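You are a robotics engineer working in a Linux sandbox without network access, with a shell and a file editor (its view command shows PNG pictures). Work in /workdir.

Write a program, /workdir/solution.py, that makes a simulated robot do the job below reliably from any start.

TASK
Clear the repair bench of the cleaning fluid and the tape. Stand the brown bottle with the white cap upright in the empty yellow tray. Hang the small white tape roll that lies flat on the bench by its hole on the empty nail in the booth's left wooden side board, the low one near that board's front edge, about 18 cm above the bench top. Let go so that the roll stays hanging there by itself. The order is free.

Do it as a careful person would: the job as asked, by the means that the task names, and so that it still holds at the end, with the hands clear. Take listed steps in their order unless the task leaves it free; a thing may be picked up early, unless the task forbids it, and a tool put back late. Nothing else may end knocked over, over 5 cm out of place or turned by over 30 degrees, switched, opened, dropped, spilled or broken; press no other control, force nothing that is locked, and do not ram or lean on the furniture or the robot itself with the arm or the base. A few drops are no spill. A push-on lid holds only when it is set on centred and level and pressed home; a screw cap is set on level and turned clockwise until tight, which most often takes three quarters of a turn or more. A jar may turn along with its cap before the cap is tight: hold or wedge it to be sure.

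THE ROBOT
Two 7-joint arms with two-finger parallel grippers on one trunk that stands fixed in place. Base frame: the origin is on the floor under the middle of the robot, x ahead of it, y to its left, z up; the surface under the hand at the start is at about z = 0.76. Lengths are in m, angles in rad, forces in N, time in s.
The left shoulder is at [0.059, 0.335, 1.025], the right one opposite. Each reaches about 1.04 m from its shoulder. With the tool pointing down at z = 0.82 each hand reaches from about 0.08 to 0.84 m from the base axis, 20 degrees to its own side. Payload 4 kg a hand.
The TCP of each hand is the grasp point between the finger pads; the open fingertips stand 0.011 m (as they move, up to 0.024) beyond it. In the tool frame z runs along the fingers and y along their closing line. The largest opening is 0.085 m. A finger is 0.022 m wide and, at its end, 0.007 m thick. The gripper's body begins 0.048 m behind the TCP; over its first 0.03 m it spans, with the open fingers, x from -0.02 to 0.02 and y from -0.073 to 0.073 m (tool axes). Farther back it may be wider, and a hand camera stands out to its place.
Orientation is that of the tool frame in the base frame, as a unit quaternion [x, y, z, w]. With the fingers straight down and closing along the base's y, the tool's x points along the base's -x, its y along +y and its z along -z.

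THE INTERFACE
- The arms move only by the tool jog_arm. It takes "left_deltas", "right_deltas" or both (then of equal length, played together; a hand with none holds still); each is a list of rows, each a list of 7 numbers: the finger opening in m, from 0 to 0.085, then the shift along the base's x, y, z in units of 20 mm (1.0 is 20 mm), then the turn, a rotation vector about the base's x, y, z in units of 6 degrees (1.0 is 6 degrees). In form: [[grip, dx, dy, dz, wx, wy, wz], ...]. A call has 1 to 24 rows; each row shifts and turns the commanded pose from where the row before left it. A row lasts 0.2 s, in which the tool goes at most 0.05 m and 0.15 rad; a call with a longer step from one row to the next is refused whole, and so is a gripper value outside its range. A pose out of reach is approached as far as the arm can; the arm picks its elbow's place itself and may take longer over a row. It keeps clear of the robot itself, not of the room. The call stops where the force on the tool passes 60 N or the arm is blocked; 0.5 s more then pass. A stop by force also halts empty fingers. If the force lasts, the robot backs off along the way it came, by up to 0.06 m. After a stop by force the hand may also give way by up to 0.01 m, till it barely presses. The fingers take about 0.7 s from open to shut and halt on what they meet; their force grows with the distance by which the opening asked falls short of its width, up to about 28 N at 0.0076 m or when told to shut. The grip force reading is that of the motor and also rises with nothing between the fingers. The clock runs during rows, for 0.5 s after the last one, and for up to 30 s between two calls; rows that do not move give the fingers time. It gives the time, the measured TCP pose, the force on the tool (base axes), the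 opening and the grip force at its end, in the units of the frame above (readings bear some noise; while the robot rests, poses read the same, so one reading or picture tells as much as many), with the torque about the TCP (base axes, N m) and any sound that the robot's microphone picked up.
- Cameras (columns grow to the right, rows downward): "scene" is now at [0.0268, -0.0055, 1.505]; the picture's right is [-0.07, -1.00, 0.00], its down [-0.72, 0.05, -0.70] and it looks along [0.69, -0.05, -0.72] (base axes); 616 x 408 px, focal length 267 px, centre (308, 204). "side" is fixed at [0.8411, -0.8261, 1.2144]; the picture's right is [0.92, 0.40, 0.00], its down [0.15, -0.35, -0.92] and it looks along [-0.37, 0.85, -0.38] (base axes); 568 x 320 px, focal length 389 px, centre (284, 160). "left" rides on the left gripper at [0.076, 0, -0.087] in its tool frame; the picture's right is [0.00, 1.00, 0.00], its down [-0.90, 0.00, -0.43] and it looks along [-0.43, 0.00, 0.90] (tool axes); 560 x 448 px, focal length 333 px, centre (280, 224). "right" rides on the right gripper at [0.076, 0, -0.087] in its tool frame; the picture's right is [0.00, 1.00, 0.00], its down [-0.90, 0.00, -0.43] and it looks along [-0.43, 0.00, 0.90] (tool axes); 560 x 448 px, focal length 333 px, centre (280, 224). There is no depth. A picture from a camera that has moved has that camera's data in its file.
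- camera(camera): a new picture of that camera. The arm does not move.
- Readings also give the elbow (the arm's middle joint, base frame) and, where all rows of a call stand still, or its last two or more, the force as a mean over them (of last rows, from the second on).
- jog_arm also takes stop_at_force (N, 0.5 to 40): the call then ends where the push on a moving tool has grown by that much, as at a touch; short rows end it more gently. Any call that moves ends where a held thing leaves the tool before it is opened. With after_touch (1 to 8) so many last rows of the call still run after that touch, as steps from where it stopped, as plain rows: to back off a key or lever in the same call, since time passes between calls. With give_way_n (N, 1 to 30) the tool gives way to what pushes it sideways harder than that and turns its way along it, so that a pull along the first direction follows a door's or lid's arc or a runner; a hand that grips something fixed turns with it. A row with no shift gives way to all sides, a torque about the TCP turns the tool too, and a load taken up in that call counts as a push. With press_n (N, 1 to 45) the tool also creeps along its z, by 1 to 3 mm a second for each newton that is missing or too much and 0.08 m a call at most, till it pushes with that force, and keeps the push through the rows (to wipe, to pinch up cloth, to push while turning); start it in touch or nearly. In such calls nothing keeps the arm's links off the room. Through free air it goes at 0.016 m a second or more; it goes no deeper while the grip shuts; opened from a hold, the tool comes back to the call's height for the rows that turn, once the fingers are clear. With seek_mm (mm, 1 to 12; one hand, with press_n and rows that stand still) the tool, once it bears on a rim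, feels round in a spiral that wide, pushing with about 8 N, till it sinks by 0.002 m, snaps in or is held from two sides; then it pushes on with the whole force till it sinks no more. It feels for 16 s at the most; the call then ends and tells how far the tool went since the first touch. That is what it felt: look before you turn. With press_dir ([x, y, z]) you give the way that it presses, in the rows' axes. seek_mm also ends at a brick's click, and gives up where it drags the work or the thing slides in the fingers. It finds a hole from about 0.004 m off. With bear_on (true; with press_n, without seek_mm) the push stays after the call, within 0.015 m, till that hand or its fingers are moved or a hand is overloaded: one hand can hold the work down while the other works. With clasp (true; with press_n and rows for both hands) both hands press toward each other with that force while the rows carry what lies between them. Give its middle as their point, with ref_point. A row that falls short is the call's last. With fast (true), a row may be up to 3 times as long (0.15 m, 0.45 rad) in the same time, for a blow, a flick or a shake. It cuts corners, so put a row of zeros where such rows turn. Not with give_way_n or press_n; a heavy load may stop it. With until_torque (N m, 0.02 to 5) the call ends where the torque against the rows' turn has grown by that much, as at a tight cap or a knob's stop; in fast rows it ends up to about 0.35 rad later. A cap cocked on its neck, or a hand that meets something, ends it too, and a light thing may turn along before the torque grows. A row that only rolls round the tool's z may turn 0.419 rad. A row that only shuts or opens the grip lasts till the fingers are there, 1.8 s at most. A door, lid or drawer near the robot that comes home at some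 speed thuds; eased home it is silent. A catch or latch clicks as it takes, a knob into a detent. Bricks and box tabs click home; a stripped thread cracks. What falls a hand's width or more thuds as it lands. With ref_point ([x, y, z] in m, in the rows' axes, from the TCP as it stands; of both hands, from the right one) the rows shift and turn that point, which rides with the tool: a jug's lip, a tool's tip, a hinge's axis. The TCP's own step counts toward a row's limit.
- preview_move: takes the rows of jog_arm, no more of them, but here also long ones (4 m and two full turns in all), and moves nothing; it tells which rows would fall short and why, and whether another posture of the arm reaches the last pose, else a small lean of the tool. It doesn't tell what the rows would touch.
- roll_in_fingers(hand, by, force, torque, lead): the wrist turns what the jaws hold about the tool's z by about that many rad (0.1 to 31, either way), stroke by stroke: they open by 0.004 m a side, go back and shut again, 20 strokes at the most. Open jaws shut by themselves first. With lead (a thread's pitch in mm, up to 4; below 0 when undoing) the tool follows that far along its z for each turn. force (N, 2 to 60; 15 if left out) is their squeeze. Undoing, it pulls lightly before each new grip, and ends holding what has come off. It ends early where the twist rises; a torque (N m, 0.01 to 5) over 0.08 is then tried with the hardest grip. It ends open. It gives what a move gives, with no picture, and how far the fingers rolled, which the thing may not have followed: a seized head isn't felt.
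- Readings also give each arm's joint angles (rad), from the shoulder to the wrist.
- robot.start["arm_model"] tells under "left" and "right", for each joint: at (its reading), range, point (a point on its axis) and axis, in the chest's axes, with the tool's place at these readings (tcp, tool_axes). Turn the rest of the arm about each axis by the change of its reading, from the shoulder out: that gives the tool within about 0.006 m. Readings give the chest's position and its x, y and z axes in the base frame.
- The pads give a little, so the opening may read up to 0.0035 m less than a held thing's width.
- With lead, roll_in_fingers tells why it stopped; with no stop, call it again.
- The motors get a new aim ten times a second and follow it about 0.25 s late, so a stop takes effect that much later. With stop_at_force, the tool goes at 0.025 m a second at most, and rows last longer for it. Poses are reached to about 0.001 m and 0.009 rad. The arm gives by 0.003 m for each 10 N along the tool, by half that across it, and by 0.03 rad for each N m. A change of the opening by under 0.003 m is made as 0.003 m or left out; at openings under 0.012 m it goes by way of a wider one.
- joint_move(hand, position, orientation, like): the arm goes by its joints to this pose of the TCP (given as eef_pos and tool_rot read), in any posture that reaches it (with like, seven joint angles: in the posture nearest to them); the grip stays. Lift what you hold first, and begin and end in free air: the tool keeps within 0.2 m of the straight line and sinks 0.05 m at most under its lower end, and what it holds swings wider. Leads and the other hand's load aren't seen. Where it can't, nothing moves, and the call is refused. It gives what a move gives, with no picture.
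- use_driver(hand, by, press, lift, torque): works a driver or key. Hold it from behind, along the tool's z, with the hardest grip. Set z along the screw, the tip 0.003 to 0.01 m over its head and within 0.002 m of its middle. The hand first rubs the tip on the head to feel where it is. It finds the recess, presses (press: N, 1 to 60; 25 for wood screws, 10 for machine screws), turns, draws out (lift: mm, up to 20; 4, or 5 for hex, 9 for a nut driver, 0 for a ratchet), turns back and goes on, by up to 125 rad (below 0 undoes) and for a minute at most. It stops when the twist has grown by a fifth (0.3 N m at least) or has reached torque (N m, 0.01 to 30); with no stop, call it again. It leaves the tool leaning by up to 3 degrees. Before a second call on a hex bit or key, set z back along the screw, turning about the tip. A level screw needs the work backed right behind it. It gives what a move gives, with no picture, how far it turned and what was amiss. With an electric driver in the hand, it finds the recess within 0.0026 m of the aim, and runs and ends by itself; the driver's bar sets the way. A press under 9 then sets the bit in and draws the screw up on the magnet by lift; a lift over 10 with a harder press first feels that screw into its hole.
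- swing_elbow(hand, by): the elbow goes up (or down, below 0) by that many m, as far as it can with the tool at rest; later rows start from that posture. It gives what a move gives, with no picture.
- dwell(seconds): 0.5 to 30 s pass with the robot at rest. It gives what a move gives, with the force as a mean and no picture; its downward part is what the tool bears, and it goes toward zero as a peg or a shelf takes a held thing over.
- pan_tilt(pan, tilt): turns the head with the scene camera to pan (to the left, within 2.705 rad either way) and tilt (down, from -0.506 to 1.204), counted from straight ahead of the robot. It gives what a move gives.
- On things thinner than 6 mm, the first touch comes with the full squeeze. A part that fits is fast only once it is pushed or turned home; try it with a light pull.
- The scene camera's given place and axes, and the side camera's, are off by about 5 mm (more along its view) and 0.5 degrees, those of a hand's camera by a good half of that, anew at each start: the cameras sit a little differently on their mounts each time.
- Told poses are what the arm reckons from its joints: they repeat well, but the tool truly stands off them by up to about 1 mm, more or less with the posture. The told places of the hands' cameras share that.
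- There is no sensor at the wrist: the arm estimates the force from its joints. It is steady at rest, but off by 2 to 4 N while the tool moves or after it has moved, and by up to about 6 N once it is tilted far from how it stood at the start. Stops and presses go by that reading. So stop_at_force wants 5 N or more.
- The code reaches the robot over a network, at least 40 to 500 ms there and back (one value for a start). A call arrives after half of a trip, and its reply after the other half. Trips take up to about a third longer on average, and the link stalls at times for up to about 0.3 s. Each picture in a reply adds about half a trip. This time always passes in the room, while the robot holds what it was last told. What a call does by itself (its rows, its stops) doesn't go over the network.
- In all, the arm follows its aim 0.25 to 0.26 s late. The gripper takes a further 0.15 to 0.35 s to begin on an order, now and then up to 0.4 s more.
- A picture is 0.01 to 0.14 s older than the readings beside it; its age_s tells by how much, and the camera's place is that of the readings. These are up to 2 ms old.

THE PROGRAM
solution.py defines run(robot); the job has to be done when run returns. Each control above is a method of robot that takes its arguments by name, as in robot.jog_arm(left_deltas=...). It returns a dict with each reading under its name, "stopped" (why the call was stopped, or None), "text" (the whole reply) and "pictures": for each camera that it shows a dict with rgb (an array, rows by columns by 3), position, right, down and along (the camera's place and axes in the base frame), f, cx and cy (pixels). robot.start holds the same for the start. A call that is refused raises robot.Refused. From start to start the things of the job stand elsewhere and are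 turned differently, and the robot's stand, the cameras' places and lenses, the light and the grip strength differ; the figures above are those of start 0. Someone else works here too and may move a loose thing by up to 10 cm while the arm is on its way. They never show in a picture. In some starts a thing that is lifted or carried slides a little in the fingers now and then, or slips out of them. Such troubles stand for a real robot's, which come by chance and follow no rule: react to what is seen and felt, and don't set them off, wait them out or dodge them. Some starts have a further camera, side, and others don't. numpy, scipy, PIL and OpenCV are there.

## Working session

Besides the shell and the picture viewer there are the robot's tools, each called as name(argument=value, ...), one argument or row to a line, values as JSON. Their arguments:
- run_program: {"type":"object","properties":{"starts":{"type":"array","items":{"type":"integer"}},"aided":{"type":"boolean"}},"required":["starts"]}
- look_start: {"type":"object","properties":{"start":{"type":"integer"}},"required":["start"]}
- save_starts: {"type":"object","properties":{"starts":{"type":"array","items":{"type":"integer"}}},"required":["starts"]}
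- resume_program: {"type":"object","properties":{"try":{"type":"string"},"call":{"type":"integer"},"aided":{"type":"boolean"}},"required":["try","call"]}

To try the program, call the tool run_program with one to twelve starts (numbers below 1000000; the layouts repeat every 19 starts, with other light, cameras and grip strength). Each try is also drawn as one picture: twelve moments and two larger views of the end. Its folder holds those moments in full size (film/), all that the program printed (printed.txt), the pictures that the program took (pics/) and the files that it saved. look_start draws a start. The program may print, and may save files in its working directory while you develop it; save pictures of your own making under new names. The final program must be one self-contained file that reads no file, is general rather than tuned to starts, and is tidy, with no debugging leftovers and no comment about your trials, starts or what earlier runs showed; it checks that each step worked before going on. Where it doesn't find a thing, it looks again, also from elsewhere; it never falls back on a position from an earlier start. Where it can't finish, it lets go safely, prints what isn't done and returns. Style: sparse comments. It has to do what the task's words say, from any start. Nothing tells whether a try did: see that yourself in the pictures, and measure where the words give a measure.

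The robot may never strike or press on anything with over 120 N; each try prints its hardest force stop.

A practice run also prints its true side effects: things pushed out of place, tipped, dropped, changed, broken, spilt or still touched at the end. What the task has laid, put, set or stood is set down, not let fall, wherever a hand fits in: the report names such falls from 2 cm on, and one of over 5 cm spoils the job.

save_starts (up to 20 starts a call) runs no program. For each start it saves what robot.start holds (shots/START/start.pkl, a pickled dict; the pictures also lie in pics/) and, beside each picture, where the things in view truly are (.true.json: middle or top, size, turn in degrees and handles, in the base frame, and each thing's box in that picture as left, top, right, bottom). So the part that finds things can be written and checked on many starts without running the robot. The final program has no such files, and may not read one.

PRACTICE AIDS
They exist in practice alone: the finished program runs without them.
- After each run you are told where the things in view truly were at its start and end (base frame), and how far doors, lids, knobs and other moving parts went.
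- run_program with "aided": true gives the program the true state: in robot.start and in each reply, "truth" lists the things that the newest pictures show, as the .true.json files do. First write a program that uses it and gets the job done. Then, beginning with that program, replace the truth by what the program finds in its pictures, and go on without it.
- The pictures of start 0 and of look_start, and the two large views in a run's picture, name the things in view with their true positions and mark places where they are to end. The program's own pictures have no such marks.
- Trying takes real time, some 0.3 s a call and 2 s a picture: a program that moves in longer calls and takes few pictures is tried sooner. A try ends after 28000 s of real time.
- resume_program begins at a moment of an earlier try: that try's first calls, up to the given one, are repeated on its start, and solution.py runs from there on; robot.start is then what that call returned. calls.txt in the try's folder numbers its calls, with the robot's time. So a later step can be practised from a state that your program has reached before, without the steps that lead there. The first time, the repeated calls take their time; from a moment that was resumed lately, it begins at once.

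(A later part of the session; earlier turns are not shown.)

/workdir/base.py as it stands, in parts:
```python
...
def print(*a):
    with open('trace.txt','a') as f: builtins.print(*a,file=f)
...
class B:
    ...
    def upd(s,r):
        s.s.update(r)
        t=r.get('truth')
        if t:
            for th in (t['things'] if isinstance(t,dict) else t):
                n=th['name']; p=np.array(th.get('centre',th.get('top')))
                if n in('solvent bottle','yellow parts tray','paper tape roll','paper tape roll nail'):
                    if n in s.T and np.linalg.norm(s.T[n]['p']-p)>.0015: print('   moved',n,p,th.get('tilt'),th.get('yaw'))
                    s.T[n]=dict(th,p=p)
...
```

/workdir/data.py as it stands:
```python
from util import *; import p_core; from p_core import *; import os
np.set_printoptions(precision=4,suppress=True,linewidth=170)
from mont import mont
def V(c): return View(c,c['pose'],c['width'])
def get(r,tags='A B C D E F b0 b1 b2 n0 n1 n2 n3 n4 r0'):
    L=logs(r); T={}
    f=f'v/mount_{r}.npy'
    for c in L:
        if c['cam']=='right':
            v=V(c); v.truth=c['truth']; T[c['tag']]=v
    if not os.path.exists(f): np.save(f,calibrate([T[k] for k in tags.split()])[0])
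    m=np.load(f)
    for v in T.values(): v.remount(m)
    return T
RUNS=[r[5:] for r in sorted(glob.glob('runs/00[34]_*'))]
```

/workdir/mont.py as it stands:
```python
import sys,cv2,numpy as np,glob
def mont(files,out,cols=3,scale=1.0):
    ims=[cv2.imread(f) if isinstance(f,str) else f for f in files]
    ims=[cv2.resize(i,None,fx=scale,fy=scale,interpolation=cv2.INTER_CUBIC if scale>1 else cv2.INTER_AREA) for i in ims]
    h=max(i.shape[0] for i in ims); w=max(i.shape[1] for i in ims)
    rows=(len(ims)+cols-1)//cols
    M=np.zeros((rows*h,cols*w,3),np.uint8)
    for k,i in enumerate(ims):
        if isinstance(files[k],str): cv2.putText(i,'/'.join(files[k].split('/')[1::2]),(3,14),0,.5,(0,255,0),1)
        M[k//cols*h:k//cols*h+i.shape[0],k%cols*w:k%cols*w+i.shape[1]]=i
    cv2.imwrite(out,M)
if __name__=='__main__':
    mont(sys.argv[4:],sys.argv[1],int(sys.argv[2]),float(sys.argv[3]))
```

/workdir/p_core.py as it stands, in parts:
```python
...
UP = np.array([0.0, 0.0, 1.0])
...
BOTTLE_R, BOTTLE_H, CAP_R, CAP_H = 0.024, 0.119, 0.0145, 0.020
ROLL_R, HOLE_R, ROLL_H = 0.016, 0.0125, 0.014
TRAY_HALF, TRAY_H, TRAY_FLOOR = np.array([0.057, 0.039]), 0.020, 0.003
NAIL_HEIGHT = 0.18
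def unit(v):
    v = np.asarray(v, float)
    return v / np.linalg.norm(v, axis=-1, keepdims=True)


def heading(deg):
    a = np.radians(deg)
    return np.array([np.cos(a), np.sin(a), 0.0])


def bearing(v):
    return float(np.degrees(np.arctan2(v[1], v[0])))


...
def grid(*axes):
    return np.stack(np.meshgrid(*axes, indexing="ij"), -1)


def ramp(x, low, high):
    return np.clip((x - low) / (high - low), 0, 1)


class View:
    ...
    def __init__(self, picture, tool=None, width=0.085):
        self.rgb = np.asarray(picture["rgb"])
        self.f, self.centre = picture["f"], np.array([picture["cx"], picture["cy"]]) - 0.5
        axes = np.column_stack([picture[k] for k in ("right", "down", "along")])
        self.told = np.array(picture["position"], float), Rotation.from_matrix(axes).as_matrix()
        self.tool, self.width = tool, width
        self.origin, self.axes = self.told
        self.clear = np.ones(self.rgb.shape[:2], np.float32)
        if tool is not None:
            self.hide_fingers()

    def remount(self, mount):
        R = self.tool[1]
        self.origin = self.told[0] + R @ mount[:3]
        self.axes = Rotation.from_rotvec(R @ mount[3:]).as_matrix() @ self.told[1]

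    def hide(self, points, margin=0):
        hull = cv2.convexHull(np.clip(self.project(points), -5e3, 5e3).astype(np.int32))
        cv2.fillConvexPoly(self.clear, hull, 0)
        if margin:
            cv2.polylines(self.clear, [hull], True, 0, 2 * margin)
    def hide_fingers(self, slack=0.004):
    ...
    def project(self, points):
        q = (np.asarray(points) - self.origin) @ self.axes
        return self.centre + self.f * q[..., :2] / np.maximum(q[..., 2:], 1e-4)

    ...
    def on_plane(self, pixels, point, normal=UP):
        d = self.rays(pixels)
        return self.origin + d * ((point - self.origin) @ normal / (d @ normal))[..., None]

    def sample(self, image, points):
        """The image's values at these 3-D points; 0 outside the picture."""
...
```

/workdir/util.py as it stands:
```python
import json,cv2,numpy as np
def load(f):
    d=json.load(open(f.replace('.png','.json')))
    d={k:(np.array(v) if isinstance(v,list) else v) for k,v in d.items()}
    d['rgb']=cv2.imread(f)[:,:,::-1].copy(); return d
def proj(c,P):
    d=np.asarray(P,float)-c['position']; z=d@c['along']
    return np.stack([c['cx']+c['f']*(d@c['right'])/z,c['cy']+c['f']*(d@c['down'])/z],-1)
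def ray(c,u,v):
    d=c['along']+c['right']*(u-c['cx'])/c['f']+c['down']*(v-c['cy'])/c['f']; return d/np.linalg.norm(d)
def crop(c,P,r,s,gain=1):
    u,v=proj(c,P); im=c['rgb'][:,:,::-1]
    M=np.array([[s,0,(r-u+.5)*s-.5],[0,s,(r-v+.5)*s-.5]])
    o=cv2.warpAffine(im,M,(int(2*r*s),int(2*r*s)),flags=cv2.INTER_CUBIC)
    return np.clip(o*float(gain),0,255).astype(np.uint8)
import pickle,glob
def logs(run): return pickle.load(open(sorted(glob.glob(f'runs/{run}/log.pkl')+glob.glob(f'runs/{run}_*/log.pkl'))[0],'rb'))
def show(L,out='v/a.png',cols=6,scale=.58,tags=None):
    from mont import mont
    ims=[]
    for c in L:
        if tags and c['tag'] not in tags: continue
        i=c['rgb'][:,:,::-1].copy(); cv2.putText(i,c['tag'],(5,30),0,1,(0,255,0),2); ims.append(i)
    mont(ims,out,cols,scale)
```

View /workdir/v/a.png

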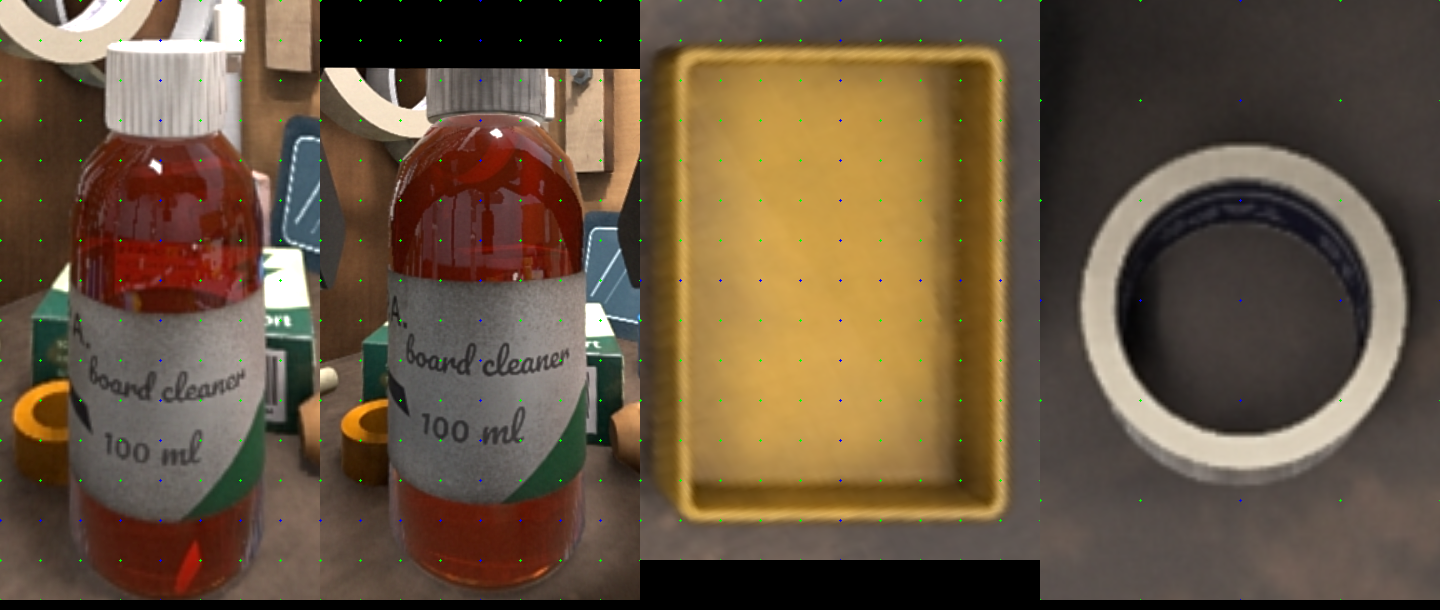

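```bash
cd /workdir; python3 - <<'EOF'
s=open('p_core.py').read()
s=s.replace("TRAY_HALF, TRAY_H, TRAY_FLOOR = np.array([0.057, 0.039]), 0.020, 0.003","TRAY_HALF, TRAY_H, TRAY_WALL = np.array([0.059, 0.041]), 0.020, 0.004")
s=s.replace('''            self.hide_fingers()

''','''            self.hide_fingers()
        rgb = cv2.GaussianBlur(self.rgb.astype(np.float32), (0, 0), 0.8) + 4
        r, g, b = cv2.split(np.log(rgb))
        rg, gb, light = r - g, g - b, g - np.median(g[self.clear > 0])
        self.pale, self.cool, self.light = b, b - r, light
        self.amber = ramp(rg - gb / 2, 0.28, 0.48) * ramp(light, 0.2, -0.1) * ramp(light + rg, 1.1, 0.8)
        self.yellow = ramp(gb - rg, 0.2, 0.4) * ramp(rg, 0.0, 0.1)
        self.white = ramp(light, 0.1, 0.45) * ramp(np.abs(b - r), 0.35, 0.2)
        self.wood = ramp(rg, 0.17, 0.29) * ramp(gb, 0.14, 0.26)

''',1)
open('p_core.py','w').write(s)
EOF
cat > p_see.py <<'EOF'


def climb(score, x, steps, halvings=4):
    """Pattern search for the highest score."""
    x, steps = np.array(x, float), np.diag(np.array(steps, float))
    moves = np.vstack([steps, steps[0] + steps[1], steps[0] - steps[1]])
    best = score(x)
    for _ in range(halvings + 1):
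        for _ in range(12):
            before = best
            for move in np.vstack([moves, -moves]):
                value = score(x + move)
                if value > best + 1e-6:
                    x, best = x + move, value
            if best == before:
                break
        moves = moves / 2
    return x, best


def circle(axis, count=24):
    e = unit(np.cross(axis, [1.0, 0, 0] if abs(axis[0]) < 0.9 else UP))
    t = np.linspace(0, 2 * np.pi, count, endpoint=False)[:, None]
    return np.cos(t) * e + np.sin(t) * np.cross(axis, e)


def blobs(view, image, min_pixels):
    _, labels, stats, _ = cv2.connectedComponentsWithStats((image * view.clear > 0.5).astype(np.uint8))
    order = np.argsort(-stats[1:, 4])[:10] + 1
    return [np.argwhere(labels == k)[:, ::-1] for k in order if stats[k, 4] >= min_pixels]


def outline_match(view, parts, margin):
    """How well convex parts (points, colour, weight; far to near) show their colours, with the
    first part's colour absent around them; and the share of them that is in sight."""
    depth = (np.vstack([p for p, _, _ in parts]) - view.origin) @ view.axes[:, 2]
    if depth.min() < 0.02:
        return 0.0, 0.0
    hulls = [cv2.convexHull(view.project(p).astype(np.float32))[:, 0] for p, _, _ in parts]
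    band, corners = int(np.ceil(margin * view.f / depth.mean())), np.vstack(hulls)
    low = np.maximum(corners.min(0).astype(int) - band - 1, 0)
    high = np.minimum(corners.max(0).astype(int) + band + 2, view.clear.shape[::-1])
    if (high - low).min() < 2:
        return 0.0, 0.0
    box = np.s_[low[1]:high[1], low[0]:high[0]]
    labels, clear = np.zeros(view.clear[box].shape, np.uint8), view.clear[box] > 0
    shapes = [np.round((h - low) * 16).astype(np.int32) for h in hulls]
    cv2.polylines(labels, shapes, True, 99, 2 * band, shift=4)
    for k, shape in enumerate(shapes):
        cv2.fillConvexPoly(labels, shape, k + 1, shift=4)
    labels *= clear
    around = parts[0][1][box][labels == 99]
    score, seen = -around.sum() / (around.size + 1), 0.0
    for k, (_, colour, weight) in enumerate(parts):
        inside, area = colour[box][labels == k + 1], cv2.contourArea(hulls[k]) + 1
        score += weight * inside.sum() / (inside.size + 0.02 * area)
        seen += weight * min(1.0, inside.size / area)
    return float(score), seen


def agreement(matches):
    """The mean score of the views that have the thing in sight."""
    score, seen = np.array(matches).T
    weight = ramp(seen, 0.1, 0.4)
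    return float(score @ weight / (weight.sum() + 0.1))


class Bottle:
    def __init__(self, foot, axis=UP):
        self.foot, self.axis = np.array(foot, float), axis
        self.upright = axis[2] > 0.9

    def section(self, *profile):
        ring = circle(self.axis, 16)
        return np.vstack([self.foot + h * self.axis + r * ring for h, r in profile])

    def hull(self, grow=0.0):
        r = BOTTLE_R + grow
        return self.section((-grow, r), (0.088, r), (BOTTLE_H + grow, CAP_R + grow))

    def match(self, view):
        r, neck = BOTTLE_R, BOTTLE_H - CAP_H
        parts = [(self.section((0, r - 0.002), (0.014, r)), view.amber, 0.1),
                 (self.section((0.014, r), (0.060, r)), view.amber, 0.0),
                 (self.section((0.060, r), (0.078, r), (0.090, 0.020), (neck, 0.013)), view.amber, 0.6),
                 (self.section((neck, CAP_R), (BOTTLE_H, CAP_R)), view.white, 0.3)]
        level = (view.origin - self.foot) @ self.axis
        order = np.argsort(-np.abs(level - np.array([0.007, 0.037, 0.08, 0.109])))
        parts = [parts[k] for k in order]
        return outline_match(view, [(parts[0][0][:1], view.amber, 0.0)] + parts, 0.005)


def fit_bottle(views, start, halvings=4):
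    """Slides (and, lying, turns) the bottle to where it fits the views best."""
    middle = start.foot + start.axis * BOTTLE_H / 2

    def posed(x):
        axis = UP if start.upright else heading(bearing(start.axis) + x[2])
        return Bottle(middle + [x[0], x[1], 0] - axis * BOTTLE_H / 2, axis)

    steps = [0.008, 0.008] + ([] if start.upright else [10])
    x, score = climb(lambda x: agreement([posed(x).match(v) for v in views]), np.zeros(len(steps)), steps, halvings)
    return posed(x), score


def find_bottle(views, bench):
    seeds = []
    for view in views:
        for pixels in blobs(view, view.amber, 40):
            for rise, axes, along in ((0.075, [UP], 0.075), (0.05, [UP], 0.05),
                                      (BOTTLE_R, [heading(a) for a in range(0, 360, 30)], 0.075)):
                spot = view.on_plane(pixels.mean(0), UP * (bench + rise))
                if on_bench(spot):
                    seeds += [Bottle(spot - axis * along, axis) for axis in axes]
    seeds.sort(key=lambda b: -agreement([b.match(v) for v in views]))
    seeds = [b for b in seeds if b.upright][:4] + [b for b in seeds if not b.upright][:3]
    fits = [fit_bottle(views, b, 1) for b in seeds]
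    if not fits:
        return None, 0.0
    return fit_bottle(views, max(fits, key=lambda f: f[1] + 0.05 * f[0].upright)[0])


def on_bench(p):
    return 0.15 < p[0] < 1.1 and abs(p[1]) < 0.8


class Tray:
    def __init__(self, middle, turn):
        self.middle, self.turn = np.array(middle, float), turn
        self.axes = np.array([heading(turn), heading(turn + 90)])

    def room(self, point):
        """The distance from a point inside to the nearest wall."""
        return float((TRAY_HALF - TRAY_WALL - np.abs(self.axes @ (point - self.middle))).min())

    def match(self, view):
        signs = grid([-1, 1], [-1, 1]).reshape(-1, 2)
        points = [self.middle + h * UP + signs * (TRAY_HALF - inset) @ self.axes
                  for h, inset in ((0, 0.002), (TRAY_H, 0.0005))]
        return outline_match(view, [(np.vstack(points), view.yellow, 1.0)], 0.008)


def fit_tray(views, start, halvings=4):
    def posed(x):
        return Tray(start.middle + [x[0], x[1], 0], start.turn + x[2])

    x, score = climb(lambda x: agreement([posed(x).match(v) for v in views]), np.zeros(3), [0.008, 0.008, 8], halvings)
    return posed(x), score


def find_tray(views, bench):
    seeds = []
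    for view in views:
        for pixels in blobs(view, view.yellow, 300):
            spots = view.on_plane(pixels, UP * (bench + TRAY_H / 2))[:, :2]
            middle, size, _ = cv2.minAreaRect(spots.astype(np.float32))
            if on_bench(middle) and 0.05 < max(size) < 0.2:
                seeds += [Tray([*middle, bench], turn) for turn in range(0, 180, 20)]
    seeds.sort(key=lambda t: -agreement([t.match(v) for v in views]))
    fits = [fit_tray(views, t, 1) for t in seeds[:5]]
    if not fits:
        return None, 0.0
    return fit_tray(views, max(fits, key=lambda f: f[1])[0])


def ring_match(view, middles, axis):
    """For each of these middles of the roll: how clearly its near face shows as a pale ring."""
    middles = np.asarray(middles, float)
    side = np.sign((view.origin - middles) @ axis)[..., None]
    faces, spokes = (middles + side * axis * ROLL_H / 2)[..., None, :], circle(axis)
    wall, edge = (ROLL_R + HOLE_R) / 2, 0.0032
    inner, ring, outer = (view.sample(view.pale, faces + spokes * (wall + d)) for d in (-edge, 0, edge))
    clear_in, clear_out = (view.sample(view.clear, faces + spokes * (wall + d)) > 0.99 for d in (0, edge))
    total = (np.tanh((ring - inner) / 0.4) * clear_in + np.tanh((ring - outer) / 0.4) * clear_out).sum(-1)
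    return total / np.maximum(clear_in.sum(-1) + clear_out.sum(-1), 1.2 * len(spokes))


def fit_roll(views, middle, axis, reach):
    """Searches within reach (across, across, along the axis) of a middle."""
    across = circle(axis, 4)[:2]
    basis = np.vstack([across, axis])
    for span, step in ((np.array(reach), 0.001), (np.minimum(reach, 0.001), 0.00025)):
        options = middle + grid(*(np.arange(-s, s + 1e-6, step) for s in span)).reshape(-1, 3) @ basis
        scores = np.mean([ring_match(v, options, axis) for v in views], 0)
        middle = options[scores.argmax()]
    return middle, float(scores.max())


def find_flat_roll(view, bench, near=None, within=0.15):
    """The best place for a roll lying flat, and its score."""
    step, wall = 0.001, (ROLL_R + HOLE_R) / 2
    low, high = ([0.2, -0.7], [1.0, 0.5]) if near is None else (near[:2] - within, near[:2] + within)
    plane = grid(np.arange(low[0], high[0], step), np.arange(low[1], high[1], step), [bench + ROLL_H])[:, :, 0]
    pale, clear = view.sample(view.pale, plane), view.sample(view.clear, plane) > 0.99
    rough = np.zeros_like(pale)
    for spoke in circle(UP, 12):
        inner, ring, outer = (np.round(-spoke[:2] * r / step).astype(int) for r in (0.009, wall, 0.02))
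        on = np.roll(pale, ring, (0, 1))
        contrast = sum(np.tanh((on - np.roll(pale, d, (0, 1))) / 0.4) for d in (inner, outer))
        rough += contrast * np.roll(clear, outer, (0, 1)) * clear
    peaks = np.argwhere((rough == ndimage.maximum_filter(rough, 15)) & (rough > 4))
    peaks = sorted(map(tuple, peaks), key=lambda p: -rough[p])[:6]
    fits = [fit_roll([view], plane[p] - UP * ROLL_H / 2, UP, (0.002, 0.002, 0)) for p in peaks]
    return max(fits, key=lambda f: f[1], default=(None, 0.0))


def edge_match(view, feet):
    """For upright lines on these feet: wood on their right and none on their left."""
    right = unit(np.cross(feet - view.origin, UP))[..., None, :]
    line = feet[..., None, :] + np.linspace(0.03, 0.33, 16)[:, None] * UP
    clear = view.sample(view.clear, line) > 0.99
    contrast = sum(view.sample(view.wood, line + d * right) - view.sample(view.wood, line - d * right)
                   for d in (0.001, 0.003, 0.008)) / 3
    return (contrast * clear).sum(-1) / np.maximum(clear.sum(-1), 6)


def find_board(views, bench, near=None):
    """The foot of the left side board's front edge, and its score in the second-best view."""
    if near is None:
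        foot, stages = np.array([0.65, 0.25, bench]), ((0.3, 0.004), (0.016, 0.001))
    else:
        foot, stages = near, ((0.04, 0.002), (0.006, 0.0005))
    for span, step in stages:
        offsets = np.arange(-span, span + 1e-6, step)
        feet = foot + grid(offsets, offsets, [0.0]).reshape(-1, 3)
        scores = np.array([edge_match(v, feet) for v in views])
        best = np.maximum(scores, 0).sum(0).argmax()
        foot = feet[best]
    return foot, float(np.sort(scores[:, best])[-2])


def steel_specks(view, distance):
    """Small, dull spots that are greyer than all that lies around them."""
    size = int(0.011 * view.f / distance) | 1
    cool = cv2.GaussianBlur(view.cool, (0, 0), 0.0005 * view.f / distance)
    ground = np.maximum.reduce([cv2.morphologyEx(cool, cv2.MORPH_OPEN, np.ones(shape, np.uint8))
                                for shape in ((size, 1), (1, size))])
    glare = cv2.dilate(ramp(view.light, 0.75, 0.95), np.ones((size // 2, size // 2), np.uint8))
    return np.minimum(cool - ground, 0.3) * (1 - glare) * view.clear


def find_nail(views, corner):
    """The tip of the nail: a speck of steel that all views put well off the board's face."""
    step = 0.001
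    space = corner + grid(np.arange(0.025, 0.16, step), -np.arange(-0.006, 0.045, step),
                          NAIL_HEIGHT + np.arange(-0.025, 0.025, step))
    middle = corner + [0.08, -0.02, NAIL_HEIGHT]
    votes = [v.sample(steel_specks(v, np.linalg.norm(v.origin - middle)), space) for v in views]
    score = ndimage.gaussian_filter(np.exp(np.mean(np.log(np.array(votes) + 0.01), 0)) - 0.01, 0.8)
    peaks = np.argwhere((score == ndimage.maximum_filter(score, 9)) & (score > 0.02))
    peaks = [p for p in map(tuple, peaks) if 0.014 < corner[1] - space[p][1] < 0.04]
    if not peaks:
        return None, 0.0
    best = max(peaks, key=lambda p: score[p])
    close = (np.linalg.norm(space - space[best], axis=-1) < 0.006) * np.maximum(score - 0.7 * score[best], 0)
    return np.tensordot(close, space, 3) / close.sum(), float(score[best])
EOF
cat > build.sh <<'EOF'
cat p_core.py p_see.py > lib.py
[ -f p_act.py ] && cat p_core.py p_see.py p_act.py > final.py
true
EOF
sh build.sh; sed -i 's/import p_core; from p_core import \*/import lib; from lib import */' data.py
cat > t1.py <<'EOF'
from data import *; import time
np.set_printoptions(precision=1,suppress=True,linewidth=170)
def e(a,b,n=2): return '-' if a is None else str((a-b)[:n]*1e3).replace(' ',',').replace(',,',',').replace(',,',',')
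for r in RUNS:
    T=get(r); t=T['F'].truth; S=[T[k] for k in 'ABCDEF']; t0=time.time()
    b,s=find_bottle(S,.76); o=f'{r[9:]:3s}B{e(b.foot,t["solvent bottle"]["p"])}{s:.2f}{"" if b.upright else "LY"}'
    for ks in (['b0','b1'],['b2'],['b3']):
        b2,s=fit_bottle([T[k] for k in ks],b); o+=f' {e(b2.foot,T[ks[-1]].truth["solvent bottle"]["p"])}{s:.2f}'
    t1=time.time()
    tr,s=find_tray(S,.76); o+=f' T{e(tr.middle,t["yellow parts tray"]["p"])}{s:.2f} {(tr.turn-t["yellow parts tray"]["yaw"]+90)%180-90:.0f}'
    t2=time.time()
    c,s=find_board(S,.76); n=t['paper tape roll nail']['p']; o+=f' E{e(c,n)}{s:.2f}'
    c,s=find_board([T[k] for k in 'n2 n3 n4 F'.split() if T[k].origin[0]>c[0]+.01],.76,c); o+=f' {e(c,n)}{s:.2f}'
    t3=time.time()
    p,s=find_nail([T[k] for k in 'n1 n2 n3 n4'.split()],c);  o+=f' N{e(p,n,3)}{s:.2f}'
    print(o)
print(t1-t0,t2-t1,t3-t2,time.time()-t3)
for r in RUNS:
    T=get(r); o=r[9:].ljust(3)
    for k in 'A B C D E r0 r1 r2'.split():
        t0=time.time(); p,s=find_flat_roll(T[k],.76); tp=T[k].truth['paper tape roll']['p']
        o+=f' {k}:{"-" if p is None else "%.1f"%(np.linalg.norm((p-tp)[:2])*1e3)}/{s:.2f}'
    print(o)
print(time.time()-t0)
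EOF
python3 t1.py
```

```text
0  B[2.7,1.1]0.69 [3.2,0.6]0.76 [,1.7,-0.4]0.78 [2.7,0.6]0.64 T[,0.7,-1.1]0.87 -1 E[-71.,25.]0.77 [-72.,16.5]0.67 N[,0.6,-11.1,-0.6]0.26
1  B[2.2,2.,]0.73 [1.7,3.,]0.77 [2.7,2.5]0.73 [2.2,2.,]0.52 T[-0.2,0.6]0.90 0 E[-72.,18.]0.73 [-72.,15.5]0.67 N[,-0.1,-12.1,0.8]0.27
10 B[1.3,2.8]0.69 [1.8,2.8]0.75 [2.3,2.8]0.74 [2.8,3.3]0.59 T[0.9,0.9]0.88 0 E[-73.,25.]0.60 [-70.5,13.,]0.64 N[,0.6,-6.7,-1.3]0.24
11 B[,4.9,-0.4]0.73 [,4.9,-1.9]0.76 [,5.4,-1.9]0.70 [,4.4,-2.4]0.51 T[-0.2,-2.4]0.89 1 E[-66.,24.]0.82 [-67.5,10.5]0.65 N[,3.9,-13.9,0.8]0.26
13 B[0.9,3.2]0.76 [0.9,2.7]0.76 [1.9,3.2]0.75 [1.4,2.2]0.53 T[,0.1,-0.1]0.86 0 E[-73.,21.]0.75 [-73.,14.]0.66 N[,-0.9,-11.6,-0.2]0.27
17 B[0.9,3.5]0.70 [2.4,4.,]0.77 [2.9,3.5]0.71 [2.4,4.,]0.55 T[0.1,1.9]0.89 0 E[-75.,8.]0.78 [-71.5,14.,]0.63 N[,-0.,-10.6,0.5]0.25
2  B[0.6,1.7]0.74 [-0.4,1.2]0.74 [0.6,1.7]0.72 [0.6,1.7]0.60 T[-1.1,-1.5]0.89 0 E[-73.,18.]0.79 [-72.5,13.5]0.70 N[,-1.1,-11.3,-0.3]0.26
4  B[2.6,1.9]0.72 [2.6,2.4]0.75 [3.1,2.9]0.71 [2.1,1.4]0.50 T[,0.4,-0.4]0.90 -0 E[-71.,22.]0.56 [-71.,16.]0.65 N[,1.3,-11.4,-0.7]0.26
5  B[3.2,1.4]0.74 [2.7,2.9]0.79 [3.2,1.9]0.76 [3.2,1.4]0.54 T[,2.,-0.7]0.85 0 E[-71.,19.]0.85 [-71.,18.]0.67 N[,1.8,-11.1,-0.5]0.28
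7  B[,1.4,-0.1]0.72 [,1.4,-0.1]0.75 [,1.4,-0.1]0.70 [,1.4,-0.1]0.51 T[,1.3,-1.1]0.88 -1 E[-72.,18.]0.89 [-70.5,12.,]0.70 N[,1.,-12.1,-1.5]0.26
9  B[2.1,3.2]0.69 [2.6,2.7]0.75 [3.1,2.2]0.74 [3.1,2.2]0.54 T[,1.1,-0.3]0.87 -0 E[-73.,19.]0.86 [-71.5,15.5]0.91 N[,1.5,-10.6,-0.4]0.27
3.222059726715088 0.5835835933685303 1.206122875213623 0.13844847679138184
0   A:1.8/0.98 B:2.1/0.89 C:1.3/0.96 D:2.0/0.93 E:1.3/0.98 r0:1.5/0.99 r1:1.8/0.99 r2:1.2/0.99
1   A:0.8/0.98 B:0.2/0.99 C:0.6/0.96 D:0.6/0.95 E:1.3/0.98 r0:0.4/0.99 r1:0.7/0.99 r2:0.9/1.00
10  A:0.6/0.96 B:315.3/0.30 C:0.4/0.89 D:0.0/0.84 E:0.5/0.94 r0:0.6/0.97 r1:0.2/0.99 r2:-/0.00
11  A:0.2/0.97 B:1.5/0.98 C:2.3/0.92 D:2.0/0.93 E:507.9/0.50 r0:1.2/0.98 r1:2.1/0.99 r2:2.0/0.99
13  A:0.6/0.95 B:1.3/0.75 C:0.8/0.88 D:1.8/0.85 E:0.6/0.97 r0:0.7/0.97 r1:32.1/0.98 r2:1.1/0.98
17  A:1.9/0.97 B:307.4/0.45 C:1.8/0.83 D:1.8/0.84 E:506.0/0.35 r0:1.3/0.97 r1:1.5/0.99 r2:1.3/0.99
2   A:2.4/0.97 B:3.1/0.98 C:3.2/0.96 D:2.5/0.95 E:300.1/0.34 r0:2.7/0.99 r1:3.0/0.99 r2:2.8/0.99
4   A:1.1/0.98 B:317.1/0.30 C:0.4/0.94 D:0.8/0.92 E:1.1/0.97 r0:0.7/0.99 r1:11.2/0.99 r2:0.0/0.99
5   A:1.6/0.98 B:1.3/0.99 C:1.5/0.97 D:1.0/0.96 E:331.7/0.38 r0:1.5/0.99 r1:1.7/0.99 r2:1.3/1.00
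7   A:1.0/0.97 B:1.5/0.99 C:1.8/0.95 D:2.4/0.95 E:505.0/0.56 r0:1.8/0.99 r1:2.6/0.98 r2:2.5/0.99
9   A:305.3/0.39 B:308.2/0.36 C:307.7/0.40 D:0.7/0.93 E:505.1/0.50 r0:1.0/0.99 r1:1.1/0.99 r2:1.3/1.00
0.19504094123840332
```

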